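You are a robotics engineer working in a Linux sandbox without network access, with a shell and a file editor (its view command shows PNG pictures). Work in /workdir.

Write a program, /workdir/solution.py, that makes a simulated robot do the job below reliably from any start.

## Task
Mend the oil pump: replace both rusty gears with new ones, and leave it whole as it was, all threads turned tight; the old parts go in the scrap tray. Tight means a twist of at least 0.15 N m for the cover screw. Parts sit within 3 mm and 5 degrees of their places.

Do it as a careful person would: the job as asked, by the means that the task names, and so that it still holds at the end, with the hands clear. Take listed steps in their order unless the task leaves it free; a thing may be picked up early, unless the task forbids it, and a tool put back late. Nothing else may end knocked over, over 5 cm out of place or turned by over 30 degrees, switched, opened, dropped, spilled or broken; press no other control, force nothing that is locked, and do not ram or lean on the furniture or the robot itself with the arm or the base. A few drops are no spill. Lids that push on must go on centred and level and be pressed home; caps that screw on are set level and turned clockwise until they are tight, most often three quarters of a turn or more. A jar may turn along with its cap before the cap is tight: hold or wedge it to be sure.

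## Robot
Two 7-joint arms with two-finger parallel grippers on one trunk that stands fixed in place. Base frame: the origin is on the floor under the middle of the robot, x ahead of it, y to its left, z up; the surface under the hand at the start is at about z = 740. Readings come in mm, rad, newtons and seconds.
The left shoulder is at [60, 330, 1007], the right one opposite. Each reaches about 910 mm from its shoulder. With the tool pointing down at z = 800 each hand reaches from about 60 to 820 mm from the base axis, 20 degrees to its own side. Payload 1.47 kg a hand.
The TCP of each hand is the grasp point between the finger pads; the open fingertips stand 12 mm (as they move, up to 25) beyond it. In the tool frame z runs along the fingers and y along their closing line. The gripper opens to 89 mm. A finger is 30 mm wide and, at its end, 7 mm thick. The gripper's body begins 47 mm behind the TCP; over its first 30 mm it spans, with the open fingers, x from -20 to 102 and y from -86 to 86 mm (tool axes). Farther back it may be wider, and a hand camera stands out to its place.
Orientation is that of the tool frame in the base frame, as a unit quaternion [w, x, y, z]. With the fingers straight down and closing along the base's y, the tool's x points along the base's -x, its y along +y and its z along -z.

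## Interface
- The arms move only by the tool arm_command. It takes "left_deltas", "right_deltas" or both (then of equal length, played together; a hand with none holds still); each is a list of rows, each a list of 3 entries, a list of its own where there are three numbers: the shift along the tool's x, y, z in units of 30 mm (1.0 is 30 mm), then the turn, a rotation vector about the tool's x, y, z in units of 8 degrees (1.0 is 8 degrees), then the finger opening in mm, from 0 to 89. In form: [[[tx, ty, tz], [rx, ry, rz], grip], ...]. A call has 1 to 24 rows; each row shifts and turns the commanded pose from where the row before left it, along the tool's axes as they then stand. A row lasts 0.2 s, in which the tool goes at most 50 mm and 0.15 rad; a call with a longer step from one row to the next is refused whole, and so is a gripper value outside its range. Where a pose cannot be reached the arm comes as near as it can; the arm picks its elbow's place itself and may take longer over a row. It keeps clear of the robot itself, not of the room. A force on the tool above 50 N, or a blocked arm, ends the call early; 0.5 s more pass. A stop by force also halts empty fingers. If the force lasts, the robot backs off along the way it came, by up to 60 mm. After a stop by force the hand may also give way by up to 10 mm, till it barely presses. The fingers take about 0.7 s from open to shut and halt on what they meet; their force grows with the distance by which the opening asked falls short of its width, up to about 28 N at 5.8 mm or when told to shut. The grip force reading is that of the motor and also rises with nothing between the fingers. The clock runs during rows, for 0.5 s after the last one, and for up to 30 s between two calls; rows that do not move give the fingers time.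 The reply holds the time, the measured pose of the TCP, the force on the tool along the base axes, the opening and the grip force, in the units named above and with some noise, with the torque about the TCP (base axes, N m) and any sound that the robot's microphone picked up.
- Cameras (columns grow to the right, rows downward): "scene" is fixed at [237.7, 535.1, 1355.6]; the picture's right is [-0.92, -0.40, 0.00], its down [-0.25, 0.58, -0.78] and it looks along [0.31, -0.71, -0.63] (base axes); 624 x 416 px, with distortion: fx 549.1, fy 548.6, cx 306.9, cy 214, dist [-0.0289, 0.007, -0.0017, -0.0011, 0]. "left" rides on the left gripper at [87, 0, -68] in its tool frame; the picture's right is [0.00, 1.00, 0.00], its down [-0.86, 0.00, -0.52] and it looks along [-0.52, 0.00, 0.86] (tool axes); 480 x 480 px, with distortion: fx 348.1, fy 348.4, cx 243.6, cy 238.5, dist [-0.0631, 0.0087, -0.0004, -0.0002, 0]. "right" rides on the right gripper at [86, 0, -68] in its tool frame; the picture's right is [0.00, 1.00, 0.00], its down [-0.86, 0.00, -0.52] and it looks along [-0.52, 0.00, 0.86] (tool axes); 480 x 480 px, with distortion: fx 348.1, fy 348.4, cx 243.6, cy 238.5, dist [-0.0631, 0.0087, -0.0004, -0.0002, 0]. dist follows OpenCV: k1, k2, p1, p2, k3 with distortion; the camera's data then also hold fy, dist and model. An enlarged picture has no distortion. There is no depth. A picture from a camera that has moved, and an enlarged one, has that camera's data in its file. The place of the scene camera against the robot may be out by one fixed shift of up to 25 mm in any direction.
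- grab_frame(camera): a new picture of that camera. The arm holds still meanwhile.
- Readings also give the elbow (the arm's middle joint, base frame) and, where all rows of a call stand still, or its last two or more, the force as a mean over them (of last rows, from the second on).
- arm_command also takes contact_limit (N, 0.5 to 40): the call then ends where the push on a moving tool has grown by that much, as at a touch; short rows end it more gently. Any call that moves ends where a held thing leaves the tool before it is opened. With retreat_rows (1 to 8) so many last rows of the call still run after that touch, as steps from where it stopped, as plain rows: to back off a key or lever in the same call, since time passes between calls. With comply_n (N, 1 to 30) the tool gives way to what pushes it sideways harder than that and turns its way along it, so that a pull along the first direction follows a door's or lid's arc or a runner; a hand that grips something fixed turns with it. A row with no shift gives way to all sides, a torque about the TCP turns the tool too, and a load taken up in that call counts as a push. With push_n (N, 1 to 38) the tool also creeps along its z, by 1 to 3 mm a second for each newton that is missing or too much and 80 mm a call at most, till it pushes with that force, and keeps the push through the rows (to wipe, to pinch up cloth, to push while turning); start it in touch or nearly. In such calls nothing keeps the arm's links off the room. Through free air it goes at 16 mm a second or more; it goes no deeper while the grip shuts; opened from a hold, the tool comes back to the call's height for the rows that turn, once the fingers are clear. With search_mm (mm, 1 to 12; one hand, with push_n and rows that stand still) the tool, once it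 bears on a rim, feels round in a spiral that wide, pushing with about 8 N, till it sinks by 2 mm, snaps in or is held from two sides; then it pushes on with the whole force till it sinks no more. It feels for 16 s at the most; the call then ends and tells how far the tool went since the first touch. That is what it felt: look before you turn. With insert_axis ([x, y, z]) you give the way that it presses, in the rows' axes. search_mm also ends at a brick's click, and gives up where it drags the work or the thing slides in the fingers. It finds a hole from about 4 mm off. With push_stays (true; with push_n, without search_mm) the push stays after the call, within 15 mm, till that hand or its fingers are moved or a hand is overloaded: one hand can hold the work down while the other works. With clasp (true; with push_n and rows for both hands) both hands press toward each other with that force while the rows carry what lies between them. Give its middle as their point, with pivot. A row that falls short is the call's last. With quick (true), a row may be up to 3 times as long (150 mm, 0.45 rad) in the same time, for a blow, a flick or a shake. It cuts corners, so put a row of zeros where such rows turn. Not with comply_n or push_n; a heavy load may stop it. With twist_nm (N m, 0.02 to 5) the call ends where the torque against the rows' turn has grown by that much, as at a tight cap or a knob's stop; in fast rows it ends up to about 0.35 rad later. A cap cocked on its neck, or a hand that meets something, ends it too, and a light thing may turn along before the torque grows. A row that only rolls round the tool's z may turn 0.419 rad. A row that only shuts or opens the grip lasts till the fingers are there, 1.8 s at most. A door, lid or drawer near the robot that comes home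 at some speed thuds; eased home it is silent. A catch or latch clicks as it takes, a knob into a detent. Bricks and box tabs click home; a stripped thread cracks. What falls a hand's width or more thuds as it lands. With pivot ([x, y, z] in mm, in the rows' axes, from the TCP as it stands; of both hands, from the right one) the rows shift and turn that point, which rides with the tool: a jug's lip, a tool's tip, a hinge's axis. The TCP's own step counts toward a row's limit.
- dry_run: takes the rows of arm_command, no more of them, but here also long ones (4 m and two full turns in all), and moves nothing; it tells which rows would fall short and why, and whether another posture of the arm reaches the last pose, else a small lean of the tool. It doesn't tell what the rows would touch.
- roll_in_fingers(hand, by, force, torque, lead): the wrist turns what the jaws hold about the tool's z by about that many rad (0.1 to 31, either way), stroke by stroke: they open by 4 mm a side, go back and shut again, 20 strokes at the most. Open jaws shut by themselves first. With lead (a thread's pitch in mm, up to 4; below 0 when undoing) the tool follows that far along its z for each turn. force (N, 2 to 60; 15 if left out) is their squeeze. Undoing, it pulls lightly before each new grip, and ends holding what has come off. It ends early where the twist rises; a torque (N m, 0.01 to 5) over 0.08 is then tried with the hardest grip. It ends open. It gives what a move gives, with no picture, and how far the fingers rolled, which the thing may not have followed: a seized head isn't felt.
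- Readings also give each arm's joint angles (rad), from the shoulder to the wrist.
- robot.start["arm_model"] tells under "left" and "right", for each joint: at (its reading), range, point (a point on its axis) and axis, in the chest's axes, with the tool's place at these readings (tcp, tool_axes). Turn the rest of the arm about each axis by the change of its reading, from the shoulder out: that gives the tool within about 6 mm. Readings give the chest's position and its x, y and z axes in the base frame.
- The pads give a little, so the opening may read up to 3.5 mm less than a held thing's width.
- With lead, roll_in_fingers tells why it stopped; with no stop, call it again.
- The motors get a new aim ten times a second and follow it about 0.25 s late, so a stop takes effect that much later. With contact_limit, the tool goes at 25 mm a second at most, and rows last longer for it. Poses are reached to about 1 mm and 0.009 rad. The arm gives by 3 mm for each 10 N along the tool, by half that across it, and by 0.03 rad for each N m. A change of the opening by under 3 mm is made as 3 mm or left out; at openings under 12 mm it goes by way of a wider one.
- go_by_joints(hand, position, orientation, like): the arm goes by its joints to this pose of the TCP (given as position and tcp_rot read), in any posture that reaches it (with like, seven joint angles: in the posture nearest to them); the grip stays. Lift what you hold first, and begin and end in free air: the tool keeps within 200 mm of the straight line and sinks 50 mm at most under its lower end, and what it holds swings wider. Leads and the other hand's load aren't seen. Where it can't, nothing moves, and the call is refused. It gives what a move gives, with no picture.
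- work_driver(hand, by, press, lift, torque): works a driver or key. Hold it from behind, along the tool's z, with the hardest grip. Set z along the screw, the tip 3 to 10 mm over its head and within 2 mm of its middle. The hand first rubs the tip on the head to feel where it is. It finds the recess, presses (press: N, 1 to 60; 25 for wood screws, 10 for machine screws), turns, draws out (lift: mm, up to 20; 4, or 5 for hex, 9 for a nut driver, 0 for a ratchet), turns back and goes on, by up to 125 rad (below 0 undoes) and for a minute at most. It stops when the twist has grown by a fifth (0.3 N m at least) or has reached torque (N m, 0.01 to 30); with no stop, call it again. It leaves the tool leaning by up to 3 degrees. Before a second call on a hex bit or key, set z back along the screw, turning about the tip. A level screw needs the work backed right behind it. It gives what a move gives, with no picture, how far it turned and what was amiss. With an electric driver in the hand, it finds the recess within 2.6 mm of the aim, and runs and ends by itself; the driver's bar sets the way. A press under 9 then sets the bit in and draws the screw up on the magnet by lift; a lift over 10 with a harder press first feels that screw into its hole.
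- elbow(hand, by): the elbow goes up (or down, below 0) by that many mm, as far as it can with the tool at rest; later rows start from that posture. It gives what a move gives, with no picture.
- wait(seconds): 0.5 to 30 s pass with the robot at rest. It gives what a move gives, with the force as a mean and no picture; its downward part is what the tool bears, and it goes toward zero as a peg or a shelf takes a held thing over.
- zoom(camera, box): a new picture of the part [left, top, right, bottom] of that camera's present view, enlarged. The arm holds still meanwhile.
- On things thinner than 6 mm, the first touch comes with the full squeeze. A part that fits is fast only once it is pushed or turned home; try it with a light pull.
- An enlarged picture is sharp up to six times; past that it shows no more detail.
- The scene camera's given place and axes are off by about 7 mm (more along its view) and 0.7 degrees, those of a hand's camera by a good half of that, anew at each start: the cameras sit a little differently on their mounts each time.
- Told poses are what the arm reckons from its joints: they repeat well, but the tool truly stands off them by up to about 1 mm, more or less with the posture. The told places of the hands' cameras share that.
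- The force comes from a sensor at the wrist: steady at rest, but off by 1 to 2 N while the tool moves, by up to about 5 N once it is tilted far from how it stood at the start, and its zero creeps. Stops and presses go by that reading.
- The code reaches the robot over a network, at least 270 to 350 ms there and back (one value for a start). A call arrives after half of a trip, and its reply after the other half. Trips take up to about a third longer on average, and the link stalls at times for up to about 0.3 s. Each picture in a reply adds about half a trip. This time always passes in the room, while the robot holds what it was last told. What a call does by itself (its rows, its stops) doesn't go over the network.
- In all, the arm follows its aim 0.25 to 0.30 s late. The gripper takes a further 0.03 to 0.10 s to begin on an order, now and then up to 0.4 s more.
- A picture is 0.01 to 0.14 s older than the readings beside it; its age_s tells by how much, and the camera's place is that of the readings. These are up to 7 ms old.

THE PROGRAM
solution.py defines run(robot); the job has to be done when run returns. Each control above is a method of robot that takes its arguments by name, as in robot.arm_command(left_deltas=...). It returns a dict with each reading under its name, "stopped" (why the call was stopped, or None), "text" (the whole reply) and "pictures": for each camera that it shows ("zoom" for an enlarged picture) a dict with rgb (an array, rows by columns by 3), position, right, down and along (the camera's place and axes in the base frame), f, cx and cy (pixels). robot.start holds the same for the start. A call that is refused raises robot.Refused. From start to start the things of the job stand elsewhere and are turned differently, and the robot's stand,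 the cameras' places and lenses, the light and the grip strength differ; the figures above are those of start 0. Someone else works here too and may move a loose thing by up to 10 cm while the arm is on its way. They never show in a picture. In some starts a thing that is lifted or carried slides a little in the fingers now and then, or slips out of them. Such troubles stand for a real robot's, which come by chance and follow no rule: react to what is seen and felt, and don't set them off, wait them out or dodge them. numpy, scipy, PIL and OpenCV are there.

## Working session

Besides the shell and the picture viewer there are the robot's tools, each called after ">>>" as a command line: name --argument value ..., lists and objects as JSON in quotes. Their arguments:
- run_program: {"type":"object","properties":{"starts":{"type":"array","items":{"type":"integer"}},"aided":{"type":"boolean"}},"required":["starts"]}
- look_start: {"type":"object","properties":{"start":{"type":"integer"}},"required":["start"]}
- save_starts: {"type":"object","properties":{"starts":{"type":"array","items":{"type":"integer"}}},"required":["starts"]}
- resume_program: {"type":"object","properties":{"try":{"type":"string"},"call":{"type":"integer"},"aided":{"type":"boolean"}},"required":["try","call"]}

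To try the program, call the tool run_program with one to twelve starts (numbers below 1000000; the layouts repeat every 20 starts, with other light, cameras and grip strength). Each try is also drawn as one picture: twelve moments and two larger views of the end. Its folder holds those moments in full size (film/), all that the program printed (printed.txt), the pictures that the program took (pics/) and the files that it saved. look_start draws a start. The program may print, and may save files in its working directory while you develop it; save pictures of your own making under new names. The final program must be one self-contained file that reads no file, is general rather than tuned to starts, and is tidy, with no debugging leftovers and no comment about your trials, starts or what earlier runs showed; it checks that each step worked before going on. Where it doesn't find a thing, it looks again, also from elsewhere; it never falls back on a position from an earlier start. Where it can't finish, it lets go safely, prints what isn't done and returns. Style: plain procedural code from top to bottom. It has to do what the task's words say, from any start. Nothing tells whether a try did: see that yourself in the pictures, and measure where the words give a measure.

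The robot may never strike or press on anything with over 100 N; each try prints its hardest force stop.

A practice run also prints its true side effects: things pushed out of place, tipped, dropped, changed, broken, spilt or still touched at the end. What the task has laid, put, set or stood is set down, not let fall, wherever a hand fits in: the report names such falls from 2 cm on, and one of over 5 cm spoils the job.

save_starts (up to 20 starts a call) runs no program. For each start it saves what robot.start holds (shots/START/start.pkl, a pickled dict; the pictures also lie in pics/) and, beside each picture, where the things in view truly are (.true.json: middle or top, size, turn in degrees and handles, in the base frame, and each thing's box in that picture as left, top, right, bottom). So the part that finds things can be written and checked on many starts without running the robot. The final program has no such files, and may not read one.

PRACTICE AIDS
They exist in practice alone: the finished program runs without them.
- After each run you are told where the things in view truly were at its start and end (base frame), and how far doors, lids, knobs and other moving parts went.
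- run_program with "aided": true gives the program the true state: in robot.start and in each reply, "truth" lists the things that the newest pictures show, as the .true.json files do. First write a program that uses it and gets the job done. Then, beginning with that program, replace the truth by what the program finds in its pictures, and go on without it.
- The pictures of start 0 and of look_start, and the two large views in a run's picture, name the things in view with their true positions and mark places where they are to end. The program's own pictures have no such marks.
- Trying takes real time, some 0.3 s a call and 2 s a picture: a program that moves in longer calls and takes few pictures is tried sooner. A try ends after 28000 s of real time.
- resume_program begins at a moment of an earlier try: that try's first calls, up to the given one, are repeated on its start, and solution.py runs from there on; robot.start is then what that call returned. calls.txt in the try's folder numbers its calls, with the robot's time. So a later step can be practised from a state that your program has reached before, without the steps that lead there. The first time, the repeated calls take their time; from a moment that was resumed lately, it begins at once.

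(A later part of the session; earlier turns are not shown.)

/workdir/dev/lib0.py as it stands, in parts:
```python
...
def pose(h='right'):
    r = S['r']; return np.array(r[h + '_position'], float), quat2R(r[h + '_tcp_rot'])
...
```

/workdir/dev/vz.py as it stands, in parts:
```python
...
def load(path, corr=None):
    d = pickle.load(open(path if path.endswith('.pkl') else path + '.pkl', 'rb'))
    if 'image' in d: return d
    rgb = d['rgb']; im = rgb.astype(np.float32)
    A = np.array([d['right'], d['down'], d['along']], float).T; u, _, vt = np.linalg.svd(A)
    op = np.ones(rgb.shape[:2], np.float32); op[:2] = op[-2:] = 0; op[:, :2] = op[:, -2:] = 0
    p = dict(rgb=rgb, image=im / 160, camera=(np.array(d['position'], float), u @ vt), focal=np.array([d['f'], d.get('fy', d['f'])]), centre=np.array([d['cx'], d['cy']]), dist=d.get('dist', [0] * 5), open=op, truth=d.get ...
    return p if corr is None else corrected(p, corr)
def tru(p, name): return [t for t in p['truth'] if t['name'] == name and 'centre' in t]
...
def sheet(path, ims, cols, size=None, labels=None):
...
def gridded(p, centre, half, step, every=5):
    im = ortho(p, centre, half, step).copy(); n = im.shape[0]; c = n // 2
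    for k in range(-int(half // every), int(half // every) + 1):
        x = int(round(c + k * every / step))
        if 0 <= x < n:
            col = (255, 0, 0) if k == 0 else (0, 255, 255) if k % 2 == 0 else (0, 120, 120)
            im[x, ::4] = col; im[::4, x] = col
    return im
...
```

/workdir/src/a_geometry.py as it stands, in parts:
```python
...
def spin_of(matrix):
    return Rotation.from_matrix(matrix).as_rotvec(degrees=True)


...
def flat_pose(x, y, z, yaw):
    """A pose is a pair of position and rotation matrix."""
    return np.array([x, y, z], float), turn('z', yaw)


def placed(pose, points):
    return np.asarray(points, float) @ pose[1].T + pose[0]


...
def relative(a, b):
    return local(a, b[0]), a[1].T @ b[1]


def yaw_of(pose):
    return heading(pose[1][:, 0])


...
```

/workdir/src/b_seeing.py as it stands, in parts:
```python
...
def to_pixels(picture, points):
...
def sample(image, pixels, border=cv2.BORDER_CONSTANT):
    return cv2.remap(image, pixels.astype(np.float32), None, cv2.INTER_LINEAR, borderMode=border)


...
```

```bash
cd /workdir && cat > /tmp/t4.py <<'E'
exec(open('/workdir/dev/vz.py').read())
np.set_printoptions(suppress=True,linewidth=200)
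for s,h in ((26,'right'),(27,'right'),(28,'left')):
    d=f'/workdir/runs/015_start{s}/'
    for k in [f's0{h}',f's1{h}',f's2{h}']+[f'cal{h}_{k}{z}' for k in ('hi',0,1,2) for z in ('','z')]+(['k0','k1','K_a','K_b','K_c','K_d','g0_0','g0_1','g0_2'] if h=='right' else []):
        p=load(d+k); r=relative(p['tcp'],p['camera'])
        print(s,k,p['tcp'][0],round(yaw_of(p['tcp'])),r[0].round(1),spin_of(r[1]).round(2))
E
python /tmp/t4.py
```

```text
26 s0right [ 400.2 -230.7 1107.1] 180 [ 87.9   0.7 -67.7] [-24.32 -24.36  87.55]
26 s1right [ 499.6 -269.9 1089.9] -180 [ 87.8   0.5 -67.8] [-24.43 -24.31  87.67]
26 s2right [ 647.4 -269.6 1089.2] -180 [ 88.3   0.3 -68.2] [-24.38 -24.44  87.62]
26 calright_hi [610.  -70.1 980.2] 154 [ 88.1  -0.2 -68.1] [-24.33 -24.35  87.6 ]
26 calright_hiz [610.  -70.1 980.2] 154 [ 88.1  -0.2 -68.1] [-24.33 -24.34  87.6 ]
26 calright_0 [649.7 -71.3 905.1] 154 [ 88.2  -0.2 -67.8] [-24.42 -24.36  87.59]
26 calright_0z [649.7 -71.3 905.1] 154 [ 88.2  -0.2 -68. ] [-24.43 -24.36  87.6 ]
26 calright_1 [651.  -68.3 904.7] 34 [ 85.6  -1.1 -67.7] [-24.3  -24.52  87.64]
26 calright_1z [651.  -68.3 904.7] 34 [ 85.5  -1.1 -67.7] [-24.29 -24.53  87.65]
26 calright_2 [649.9 -70.  904.9] -86 [ 86.    1.5 -67.8] [-24.43 -24.39  87.54]
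26 calright_2z [649.9 -70.  904.9] -86 [ 86.    1.5 -67.8] [-24.44 -24.38  87.49]
26 k0 [ 540.6 -185.4  904.5] -90 [ 85.5   1.3 -67.8] [-24.6  -24.24  87.62]
26 k1 [ 541.  -185.2  862.2] -90 [ 86.3   1.8 -68. ] [-24.46 -24.48  87.63]
26 K_a [ 541.  -185.7  815.2] -90 [ 86.    1.3 -67.7] [-24.55 -24.39  87.61]
26 K_b [ 540.1 -184.9  911.3] -90 [ 85.8   1.3 -68.1] [-24.35 -24.49  87.6 ]
26 K_c [650.5 -70.3 911.5] -90 [ 86.1   1.4 -67.7] [-24.5  -24.37  87.63]
26 K_d [ 540.7 -184.6  912. ] -90 [ 85.9   0.9 -67.8] [-24.41 -24.45  87.64]
26 g0_0 [ 706.7 -410.4  868. ] 160 [ 88.1   0.8 -68. ] [-24.42 -24.28  87.66]
26 g0_1 [ 721.7 -277.7  870.3] 160 [ 87.   -0.8 -67.7] [-24.33 -24.48  87.75]
26 g0_2 [ 712.4 -361.5  870.6] 100 [ 87.4  -1.  -67.6] [-24.36 -24.45  87.67]
27 s0right [ 433.7 -162.2 1057.4] 180 [ 86.1  -1.1 -67.6] [-24.46 -24.53  87.55]
27 s1right [ 450.  -220.1 1089.9] -180 [ 86.   -1.1 -67.8] [-24.55 -24.42  87.61]
27 s2right [ 600.8 -220.2 1088.9] 180 [ 86.7  -0.9 -67.7] [-24.56 -24.56  87.45]
27 calright_hi [561.  -20.9 979.5] 160 [ 86.2  -0.5 -67.5] [-24.55 -24.38  87.63]
27 calright_hiz [561.  -20.9 979.5] 160 [ 86.4  -0.6 -67.7] [-24.58 -24.38  87.64]
27 calright_0 [599.5 -19.1 906.6] 160 [ 86.   -1.7 -66.2] [-24.47 -24.54  87.45]
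27 calright_0z [599.5 -19.1 906.6] 160 [ 85.9  -1.6 -66.2] [-24.47 -24.55  87.46]
27 calright_1 [600.  -20.6 903.6] 40 [ 86.2   0.8 -67.8] [-24.44 -24.22  87.42]
27 calright_1z [600.  -20.6 903.6] 40 [ 86.2   0.8 -67.9] [-24.42 -24.22  87.4 ]
27 calright_2 [599.9 -20.  904.9] -80 [ 87.8  -0.1 -67.4] [-24.3  -24.37  87.51]
27 calright_2z [599.9 -20.  904.9] -80 [ 87.8  -0.2 -67.5] [-24.32 -24.38  87.48]
27 k0 [ 436.9 -229.8  905.2] -86 [ 86.8  -1.5 -67.9] [-24.24 -24.34  87.49]
27 k1 [ 436.8 -229.5  861.9] -86 [ 87.3  -0.4 -68.1] [-24.1  -24.57  87.4 ]
27 K_a [ 437.4 -228.7  814.9] -86 [ 87.7  -0.4 -68. ] [-24.22 -24.37  87.48]
27 K_b [ 437.  -228.5  912.1] -86 [ 87.4  -0.8 -67.9] [-24.24 -24.36  87.5 ]
27 K_c [599.8 -19.8 911.8] -86 [ 87.2  -0.3 -67.6] [-24.28 -24.44  87.47]
27 K_d [ 437.9 -229.3  912.2] -86 [ 87.6  -0.3 -67.6] [-24.33 -24.54  87.43]
27 g0_0 [ 608.6 -376.4  869.5] 160 [ 85.6  -1.5 -67.5] [-24.63 -24.49  87.52]
27 g0_1 [ 623.5 -247.7  869.9] 160 [ 86.   -0.6 -67.5] [-24.56 -24.39  87.36]
27 g0_2 [ 613.5 -326.7  870. ] 100 [ 85.2   0.3 -67.7] [-24.6  -24.4   87.42]
28 s0left [ 357.4 -159.6 1105.5] 180 [ 93.2 333.7 -75.5] [-24.56 -24.43  87.59]
28 s1left [ 449.9  110.1 1090. ] 180 [ 87.2  -0.2 -68.3] [-24.43 -24.44  87.59]
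28 s2left [ 600.2  110.4 1090.7] 180 [ 87.7   0.4 -67.9] [-24.5  -24.38  87.62]
28 calleft_hi [559.8 -20.2 981.5] -163 [ 87.1   0.1 -68.5] [-24.42 -24.52  87.58]
28 calleft_hiz [559.8 -20.2 981.5] -163 [ 87.2   0.1 -68.5] [-24.42 -24.52  87.58]
28 calleft_0 [600.6 -19.7 907.1] -163 [ 88.1   0.2 -66.5] [-24.49 -24.39  87.65]
28 calleft_0z [600.6 -19.7 907.1] -163 [ 88.2   0.5 -66.4] [-24.51 -24.36  87.65]
28 calleft_1 [599.7 -19.8 901.9] -43 [ 86.1   0.8 -68.2] [-24.26 -24.52  87.64]
28 calleft_1z [599.7 -19.8 901.9] -43 [ 86.2   0.7 -68.4] [-24.25 -24.51  87.64]
28 calleft_2 [600.2 -19.6 905.2] 77 [ 86.1  -0.8 -68.2] [-24.43 -24.37  87.67]
28 calleft_2z [600.2 -19.6 905.2] 77 [ 86.   -0.8 -68.3] [-24.44 -24.38  87.71]
```

```bash
cd /workdir
python - <<'E'
import pickle, numpy as np
C=pickle.load(open('/workdir/dev/cal.pkl','rb'))
C[32,'left']=np.array([-1.87,0.11,-0.47,-0.25,-1.88,-9.75,-0.03,0.27,0.66]); del C[38,'right']
pickle.dump(C,open('/workdir/dev/cal.pkl','wb'))
E
cat >> dev/vz.py <<'E'
CAL = pickle.load(open('/workdir/dev/cal.pkl', 'rb'))
def ld(s, name, h='right'):
    d = glob.glob(f'/workdir/runs/01[45]_start{s}/')[0]
    return load(d + name, CAL[s, h][3:] if (s, h) in CAL else None)
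np.set_printoptions(suppress=True, linewidth=200)
E
cat > /tmp/t5.py <<'E'
exec(open('/workdir/dev/vz.py').read())
p=ld(27,'g1_2z'); q=ld(35,'g1_2z'); k=ld(25,'K_bz'); k0=ld(25,'k0z')
ims=[gridded(p,[683+1,-144-1.5,773],24,0.06,2),gridded(q,[742,-100-1.5,757],30,0.075,2.5),cv2.resize(k['rgb'],(801,801)),cv2.resize(ld(28,'G0_cz')['rgb'],(801,801))]
sheet('/workdir/v/a.png',ims,2)
sheet('/workdir/v/b.png',[ld(25,'s2left','left')['rgb'],ld(25,'s2right')['rgb'],ld(25,'s0scene','x')['rgb'][:416,:416],ld(25,'k0')['rgb']],2,800)
print(tru(ld(25,'s2right'),'leaflet'),tru(ld(25,'s2left'),'leaflet'))
E
python /tmp/t5.py
```

```text
[{'name': 'leaflet', 'centre': [916.0, -93.0, 873.0], 'size': [420.0, 193.0, 265.0], 'yaw': -74.0, 'tilt': 0, 'foot_top_z': [740.0, 1005.0]}] []
```

View /workdir/v/a.png

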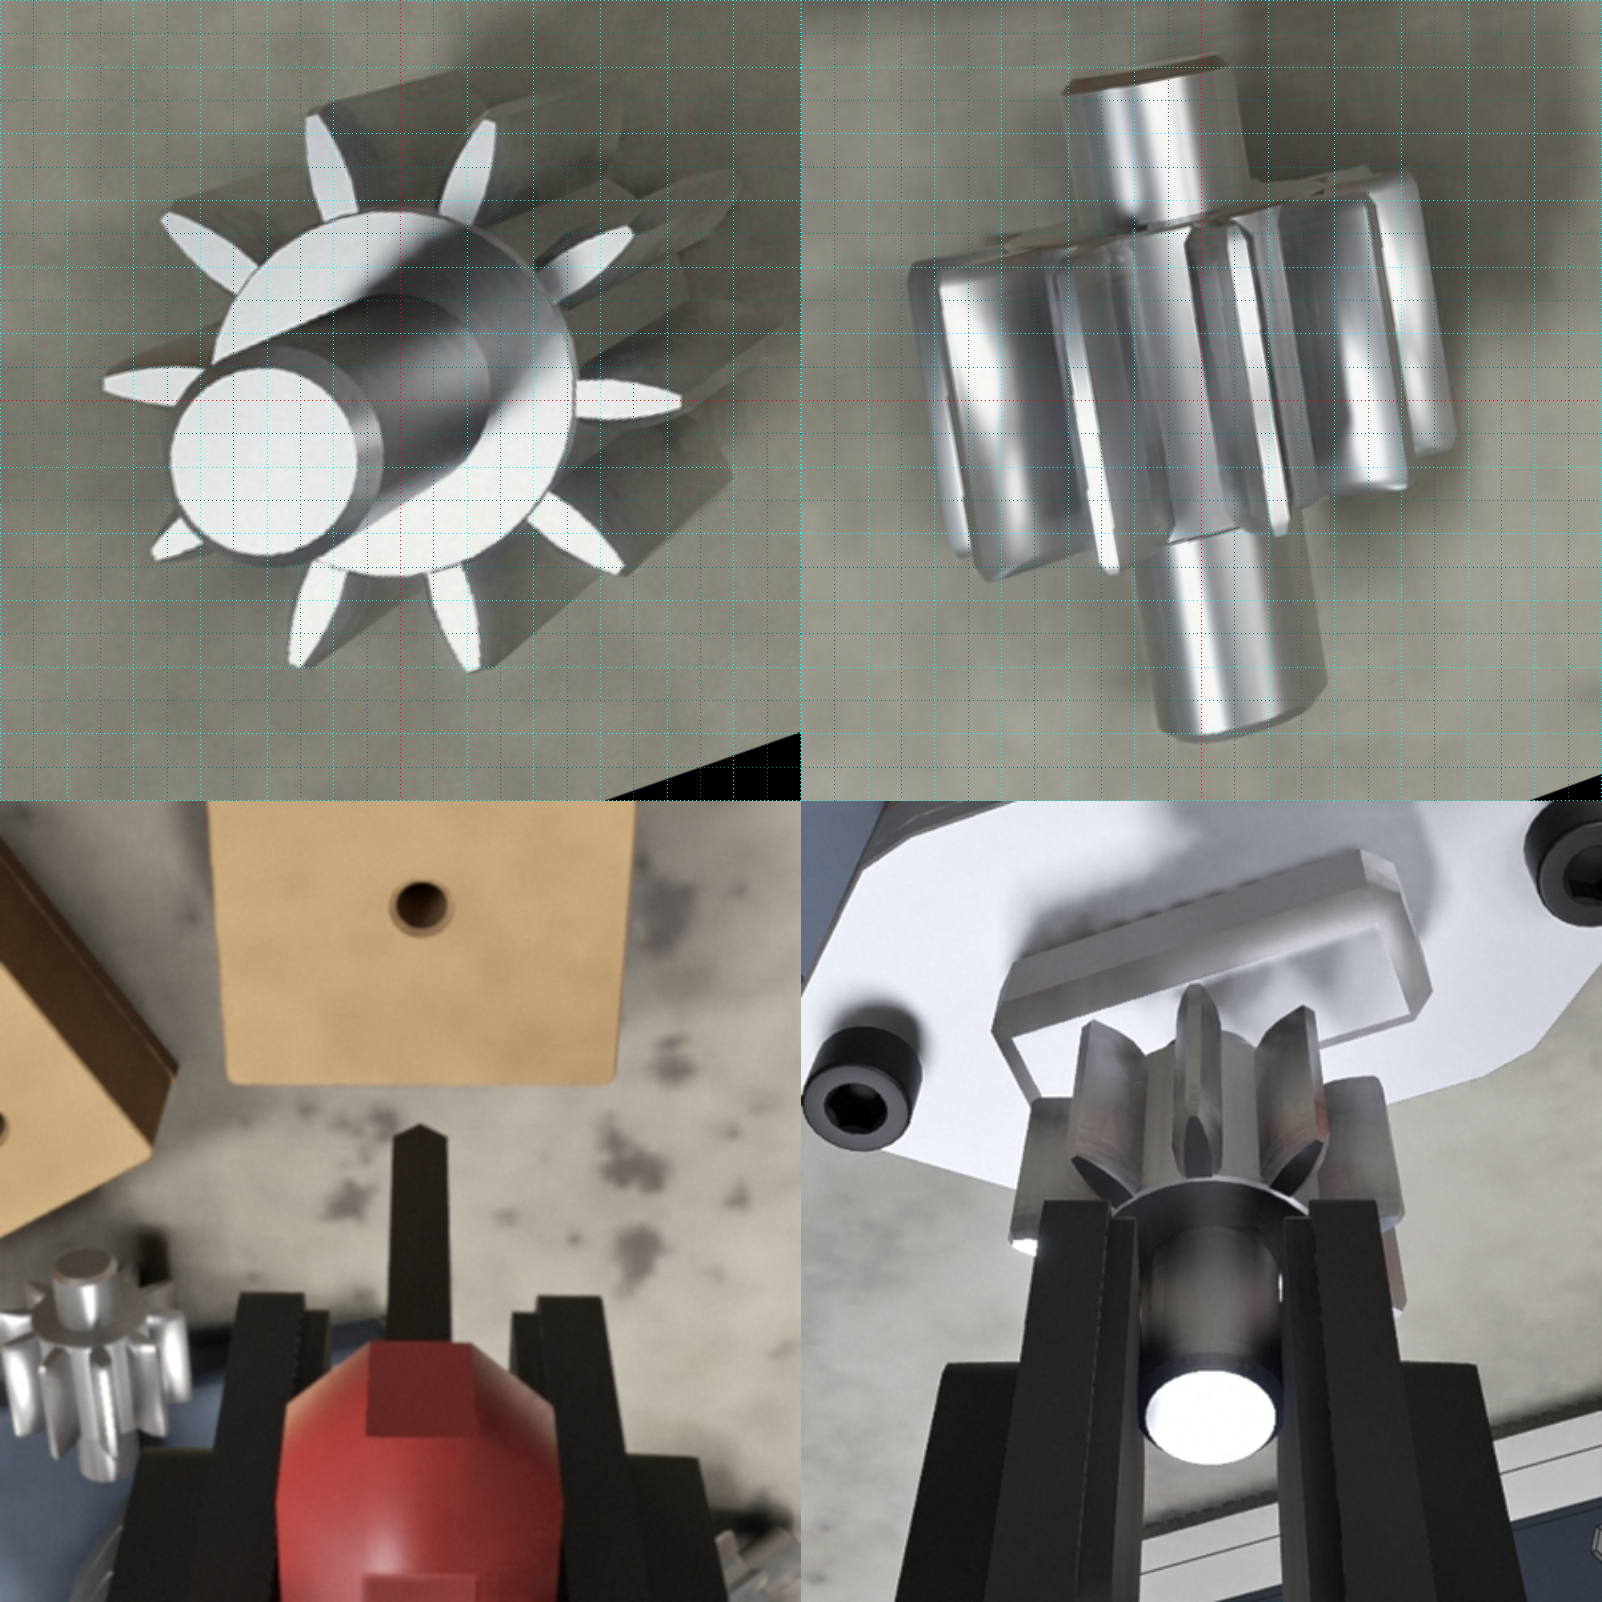

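View /workdir/v/b.png

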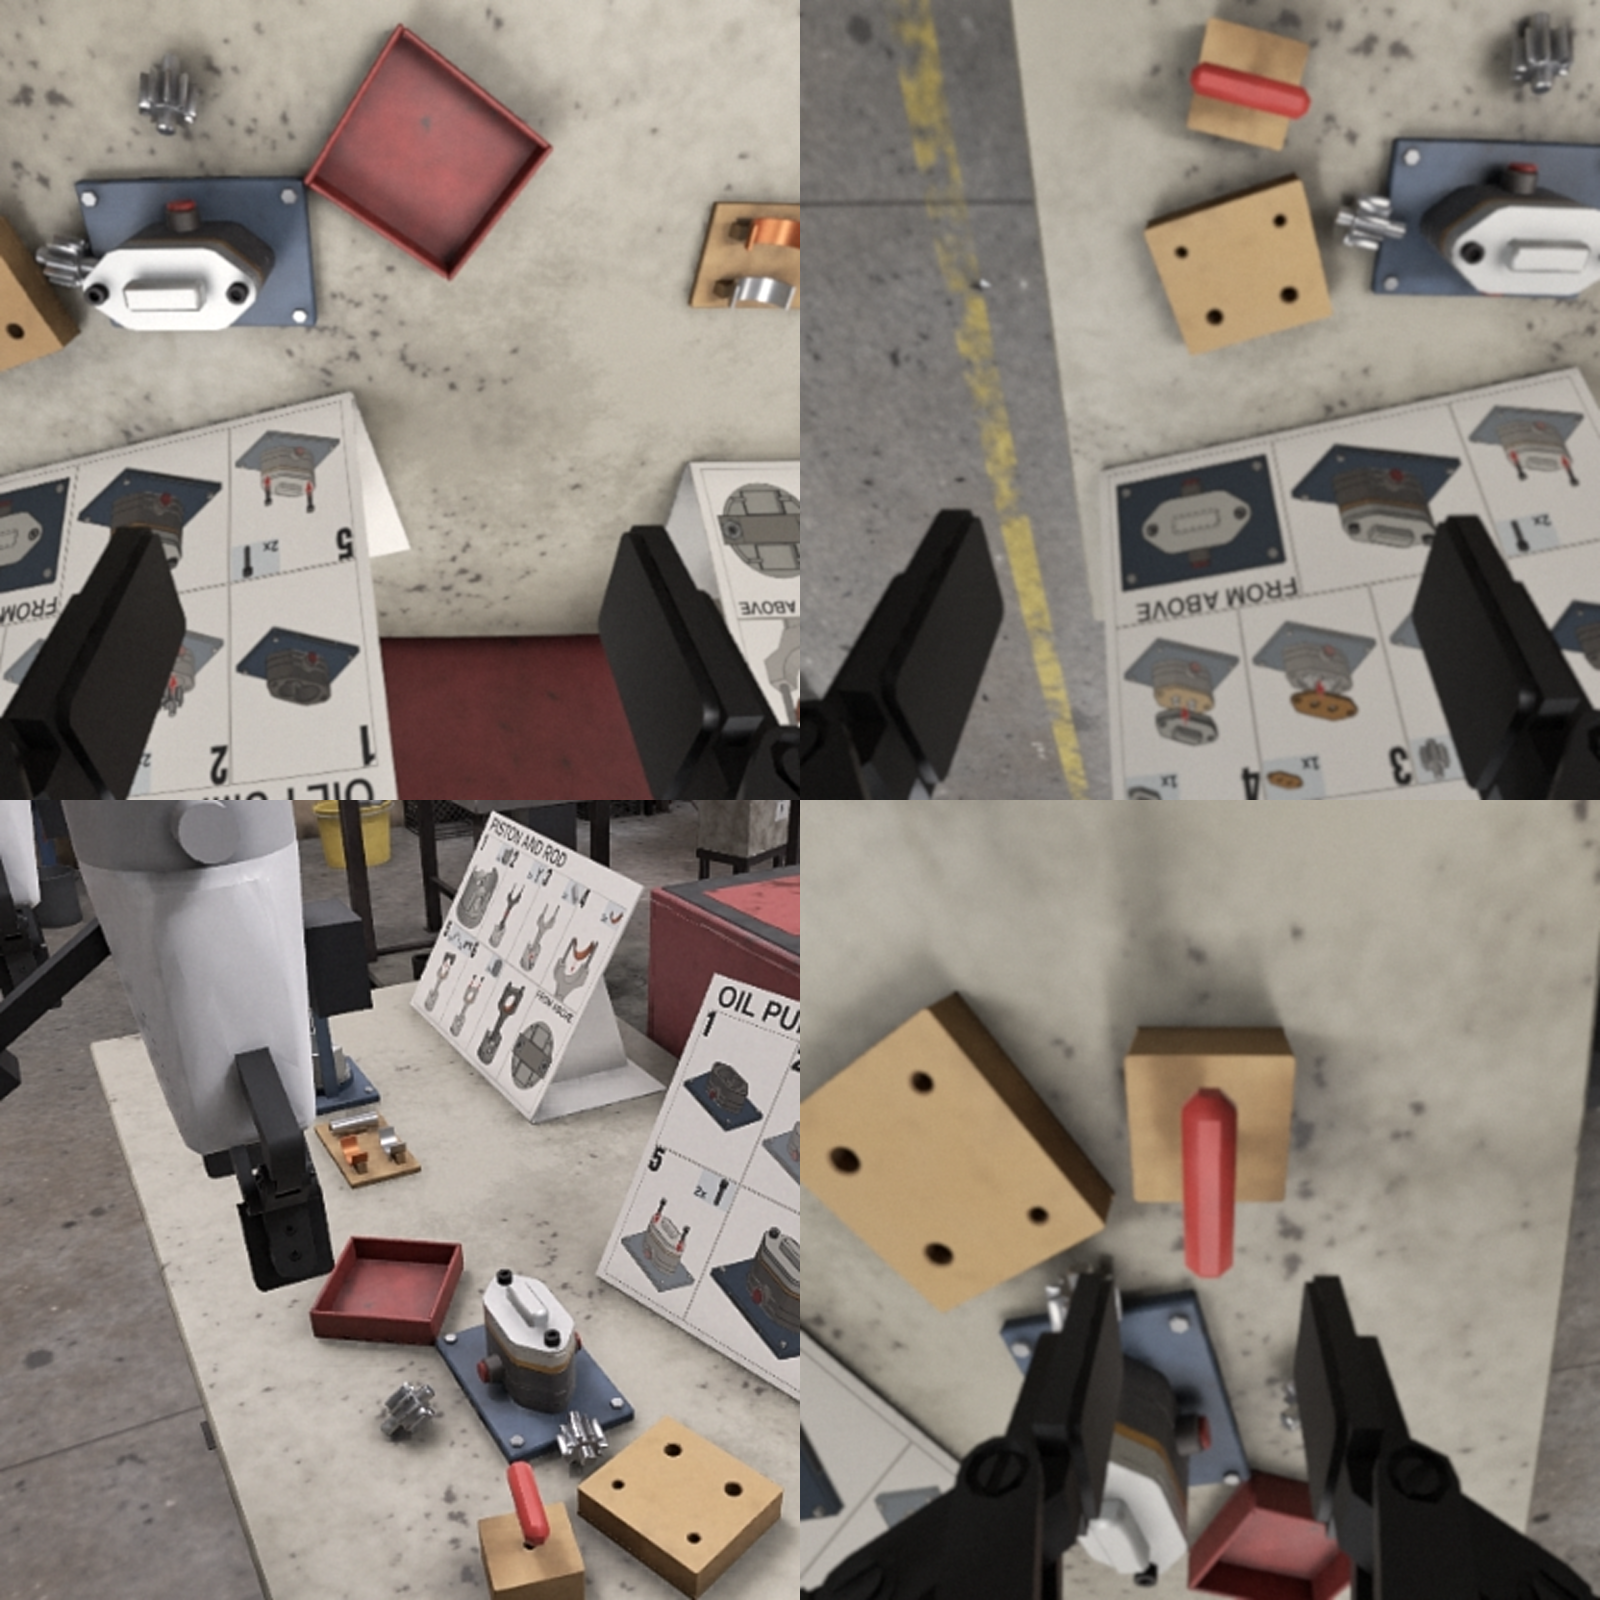

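```bash
cd /workdir && cat > /tmp/t6.py <<'E'
exec(open('/workdir/dev/vz.py').read())
ims=[]
for s,lean in ((25,30),(25,36),(32,30),(32,36)):
    p=ld(s,'s2right'); t=tru(p,'leaflet')[0]
    pose=flat_pose(*t['centre'][:2],740,t['yaw']+90)
    u,v=np.meshgrid(np.arange(-240,240,0.6),np.arange(-20,340,0.6))
    P=np.stack([-96.5+v*np.sin(np.radians(lean)),u,v*np.cos(np.radians(lean))],-1)
    im=sample(p['rgb'],to_pixels(p,placed(pose,P))).copy()
    for k in range(-220,240,20): im[::4,int((k+240)/.6)]=(255,0,0) if k%100==0 else (0,255,255)
    for k in range(0,340,20): im[int((k+20)/.6),::4]=(255,0,0) if k%100==0 else (0,255,255)
    ims.append(im)
sheet('/workdir/v/a.png',ims,2)
ims=[]
for s in (25,26,27,32):
  c=tru(ld(s,'s2right'),'pump cover')[0]['centre']
  ims+=[gridded(ld(s,n,h),[c[0]-50,c[1]-30,740],400,2,50) for n,h in (('s1right','right'),('s1left','left'))]
sheet('/workdir/v/b.png',ims,4)
E
python /tmp/t6.py
```

```text
(no output)
```

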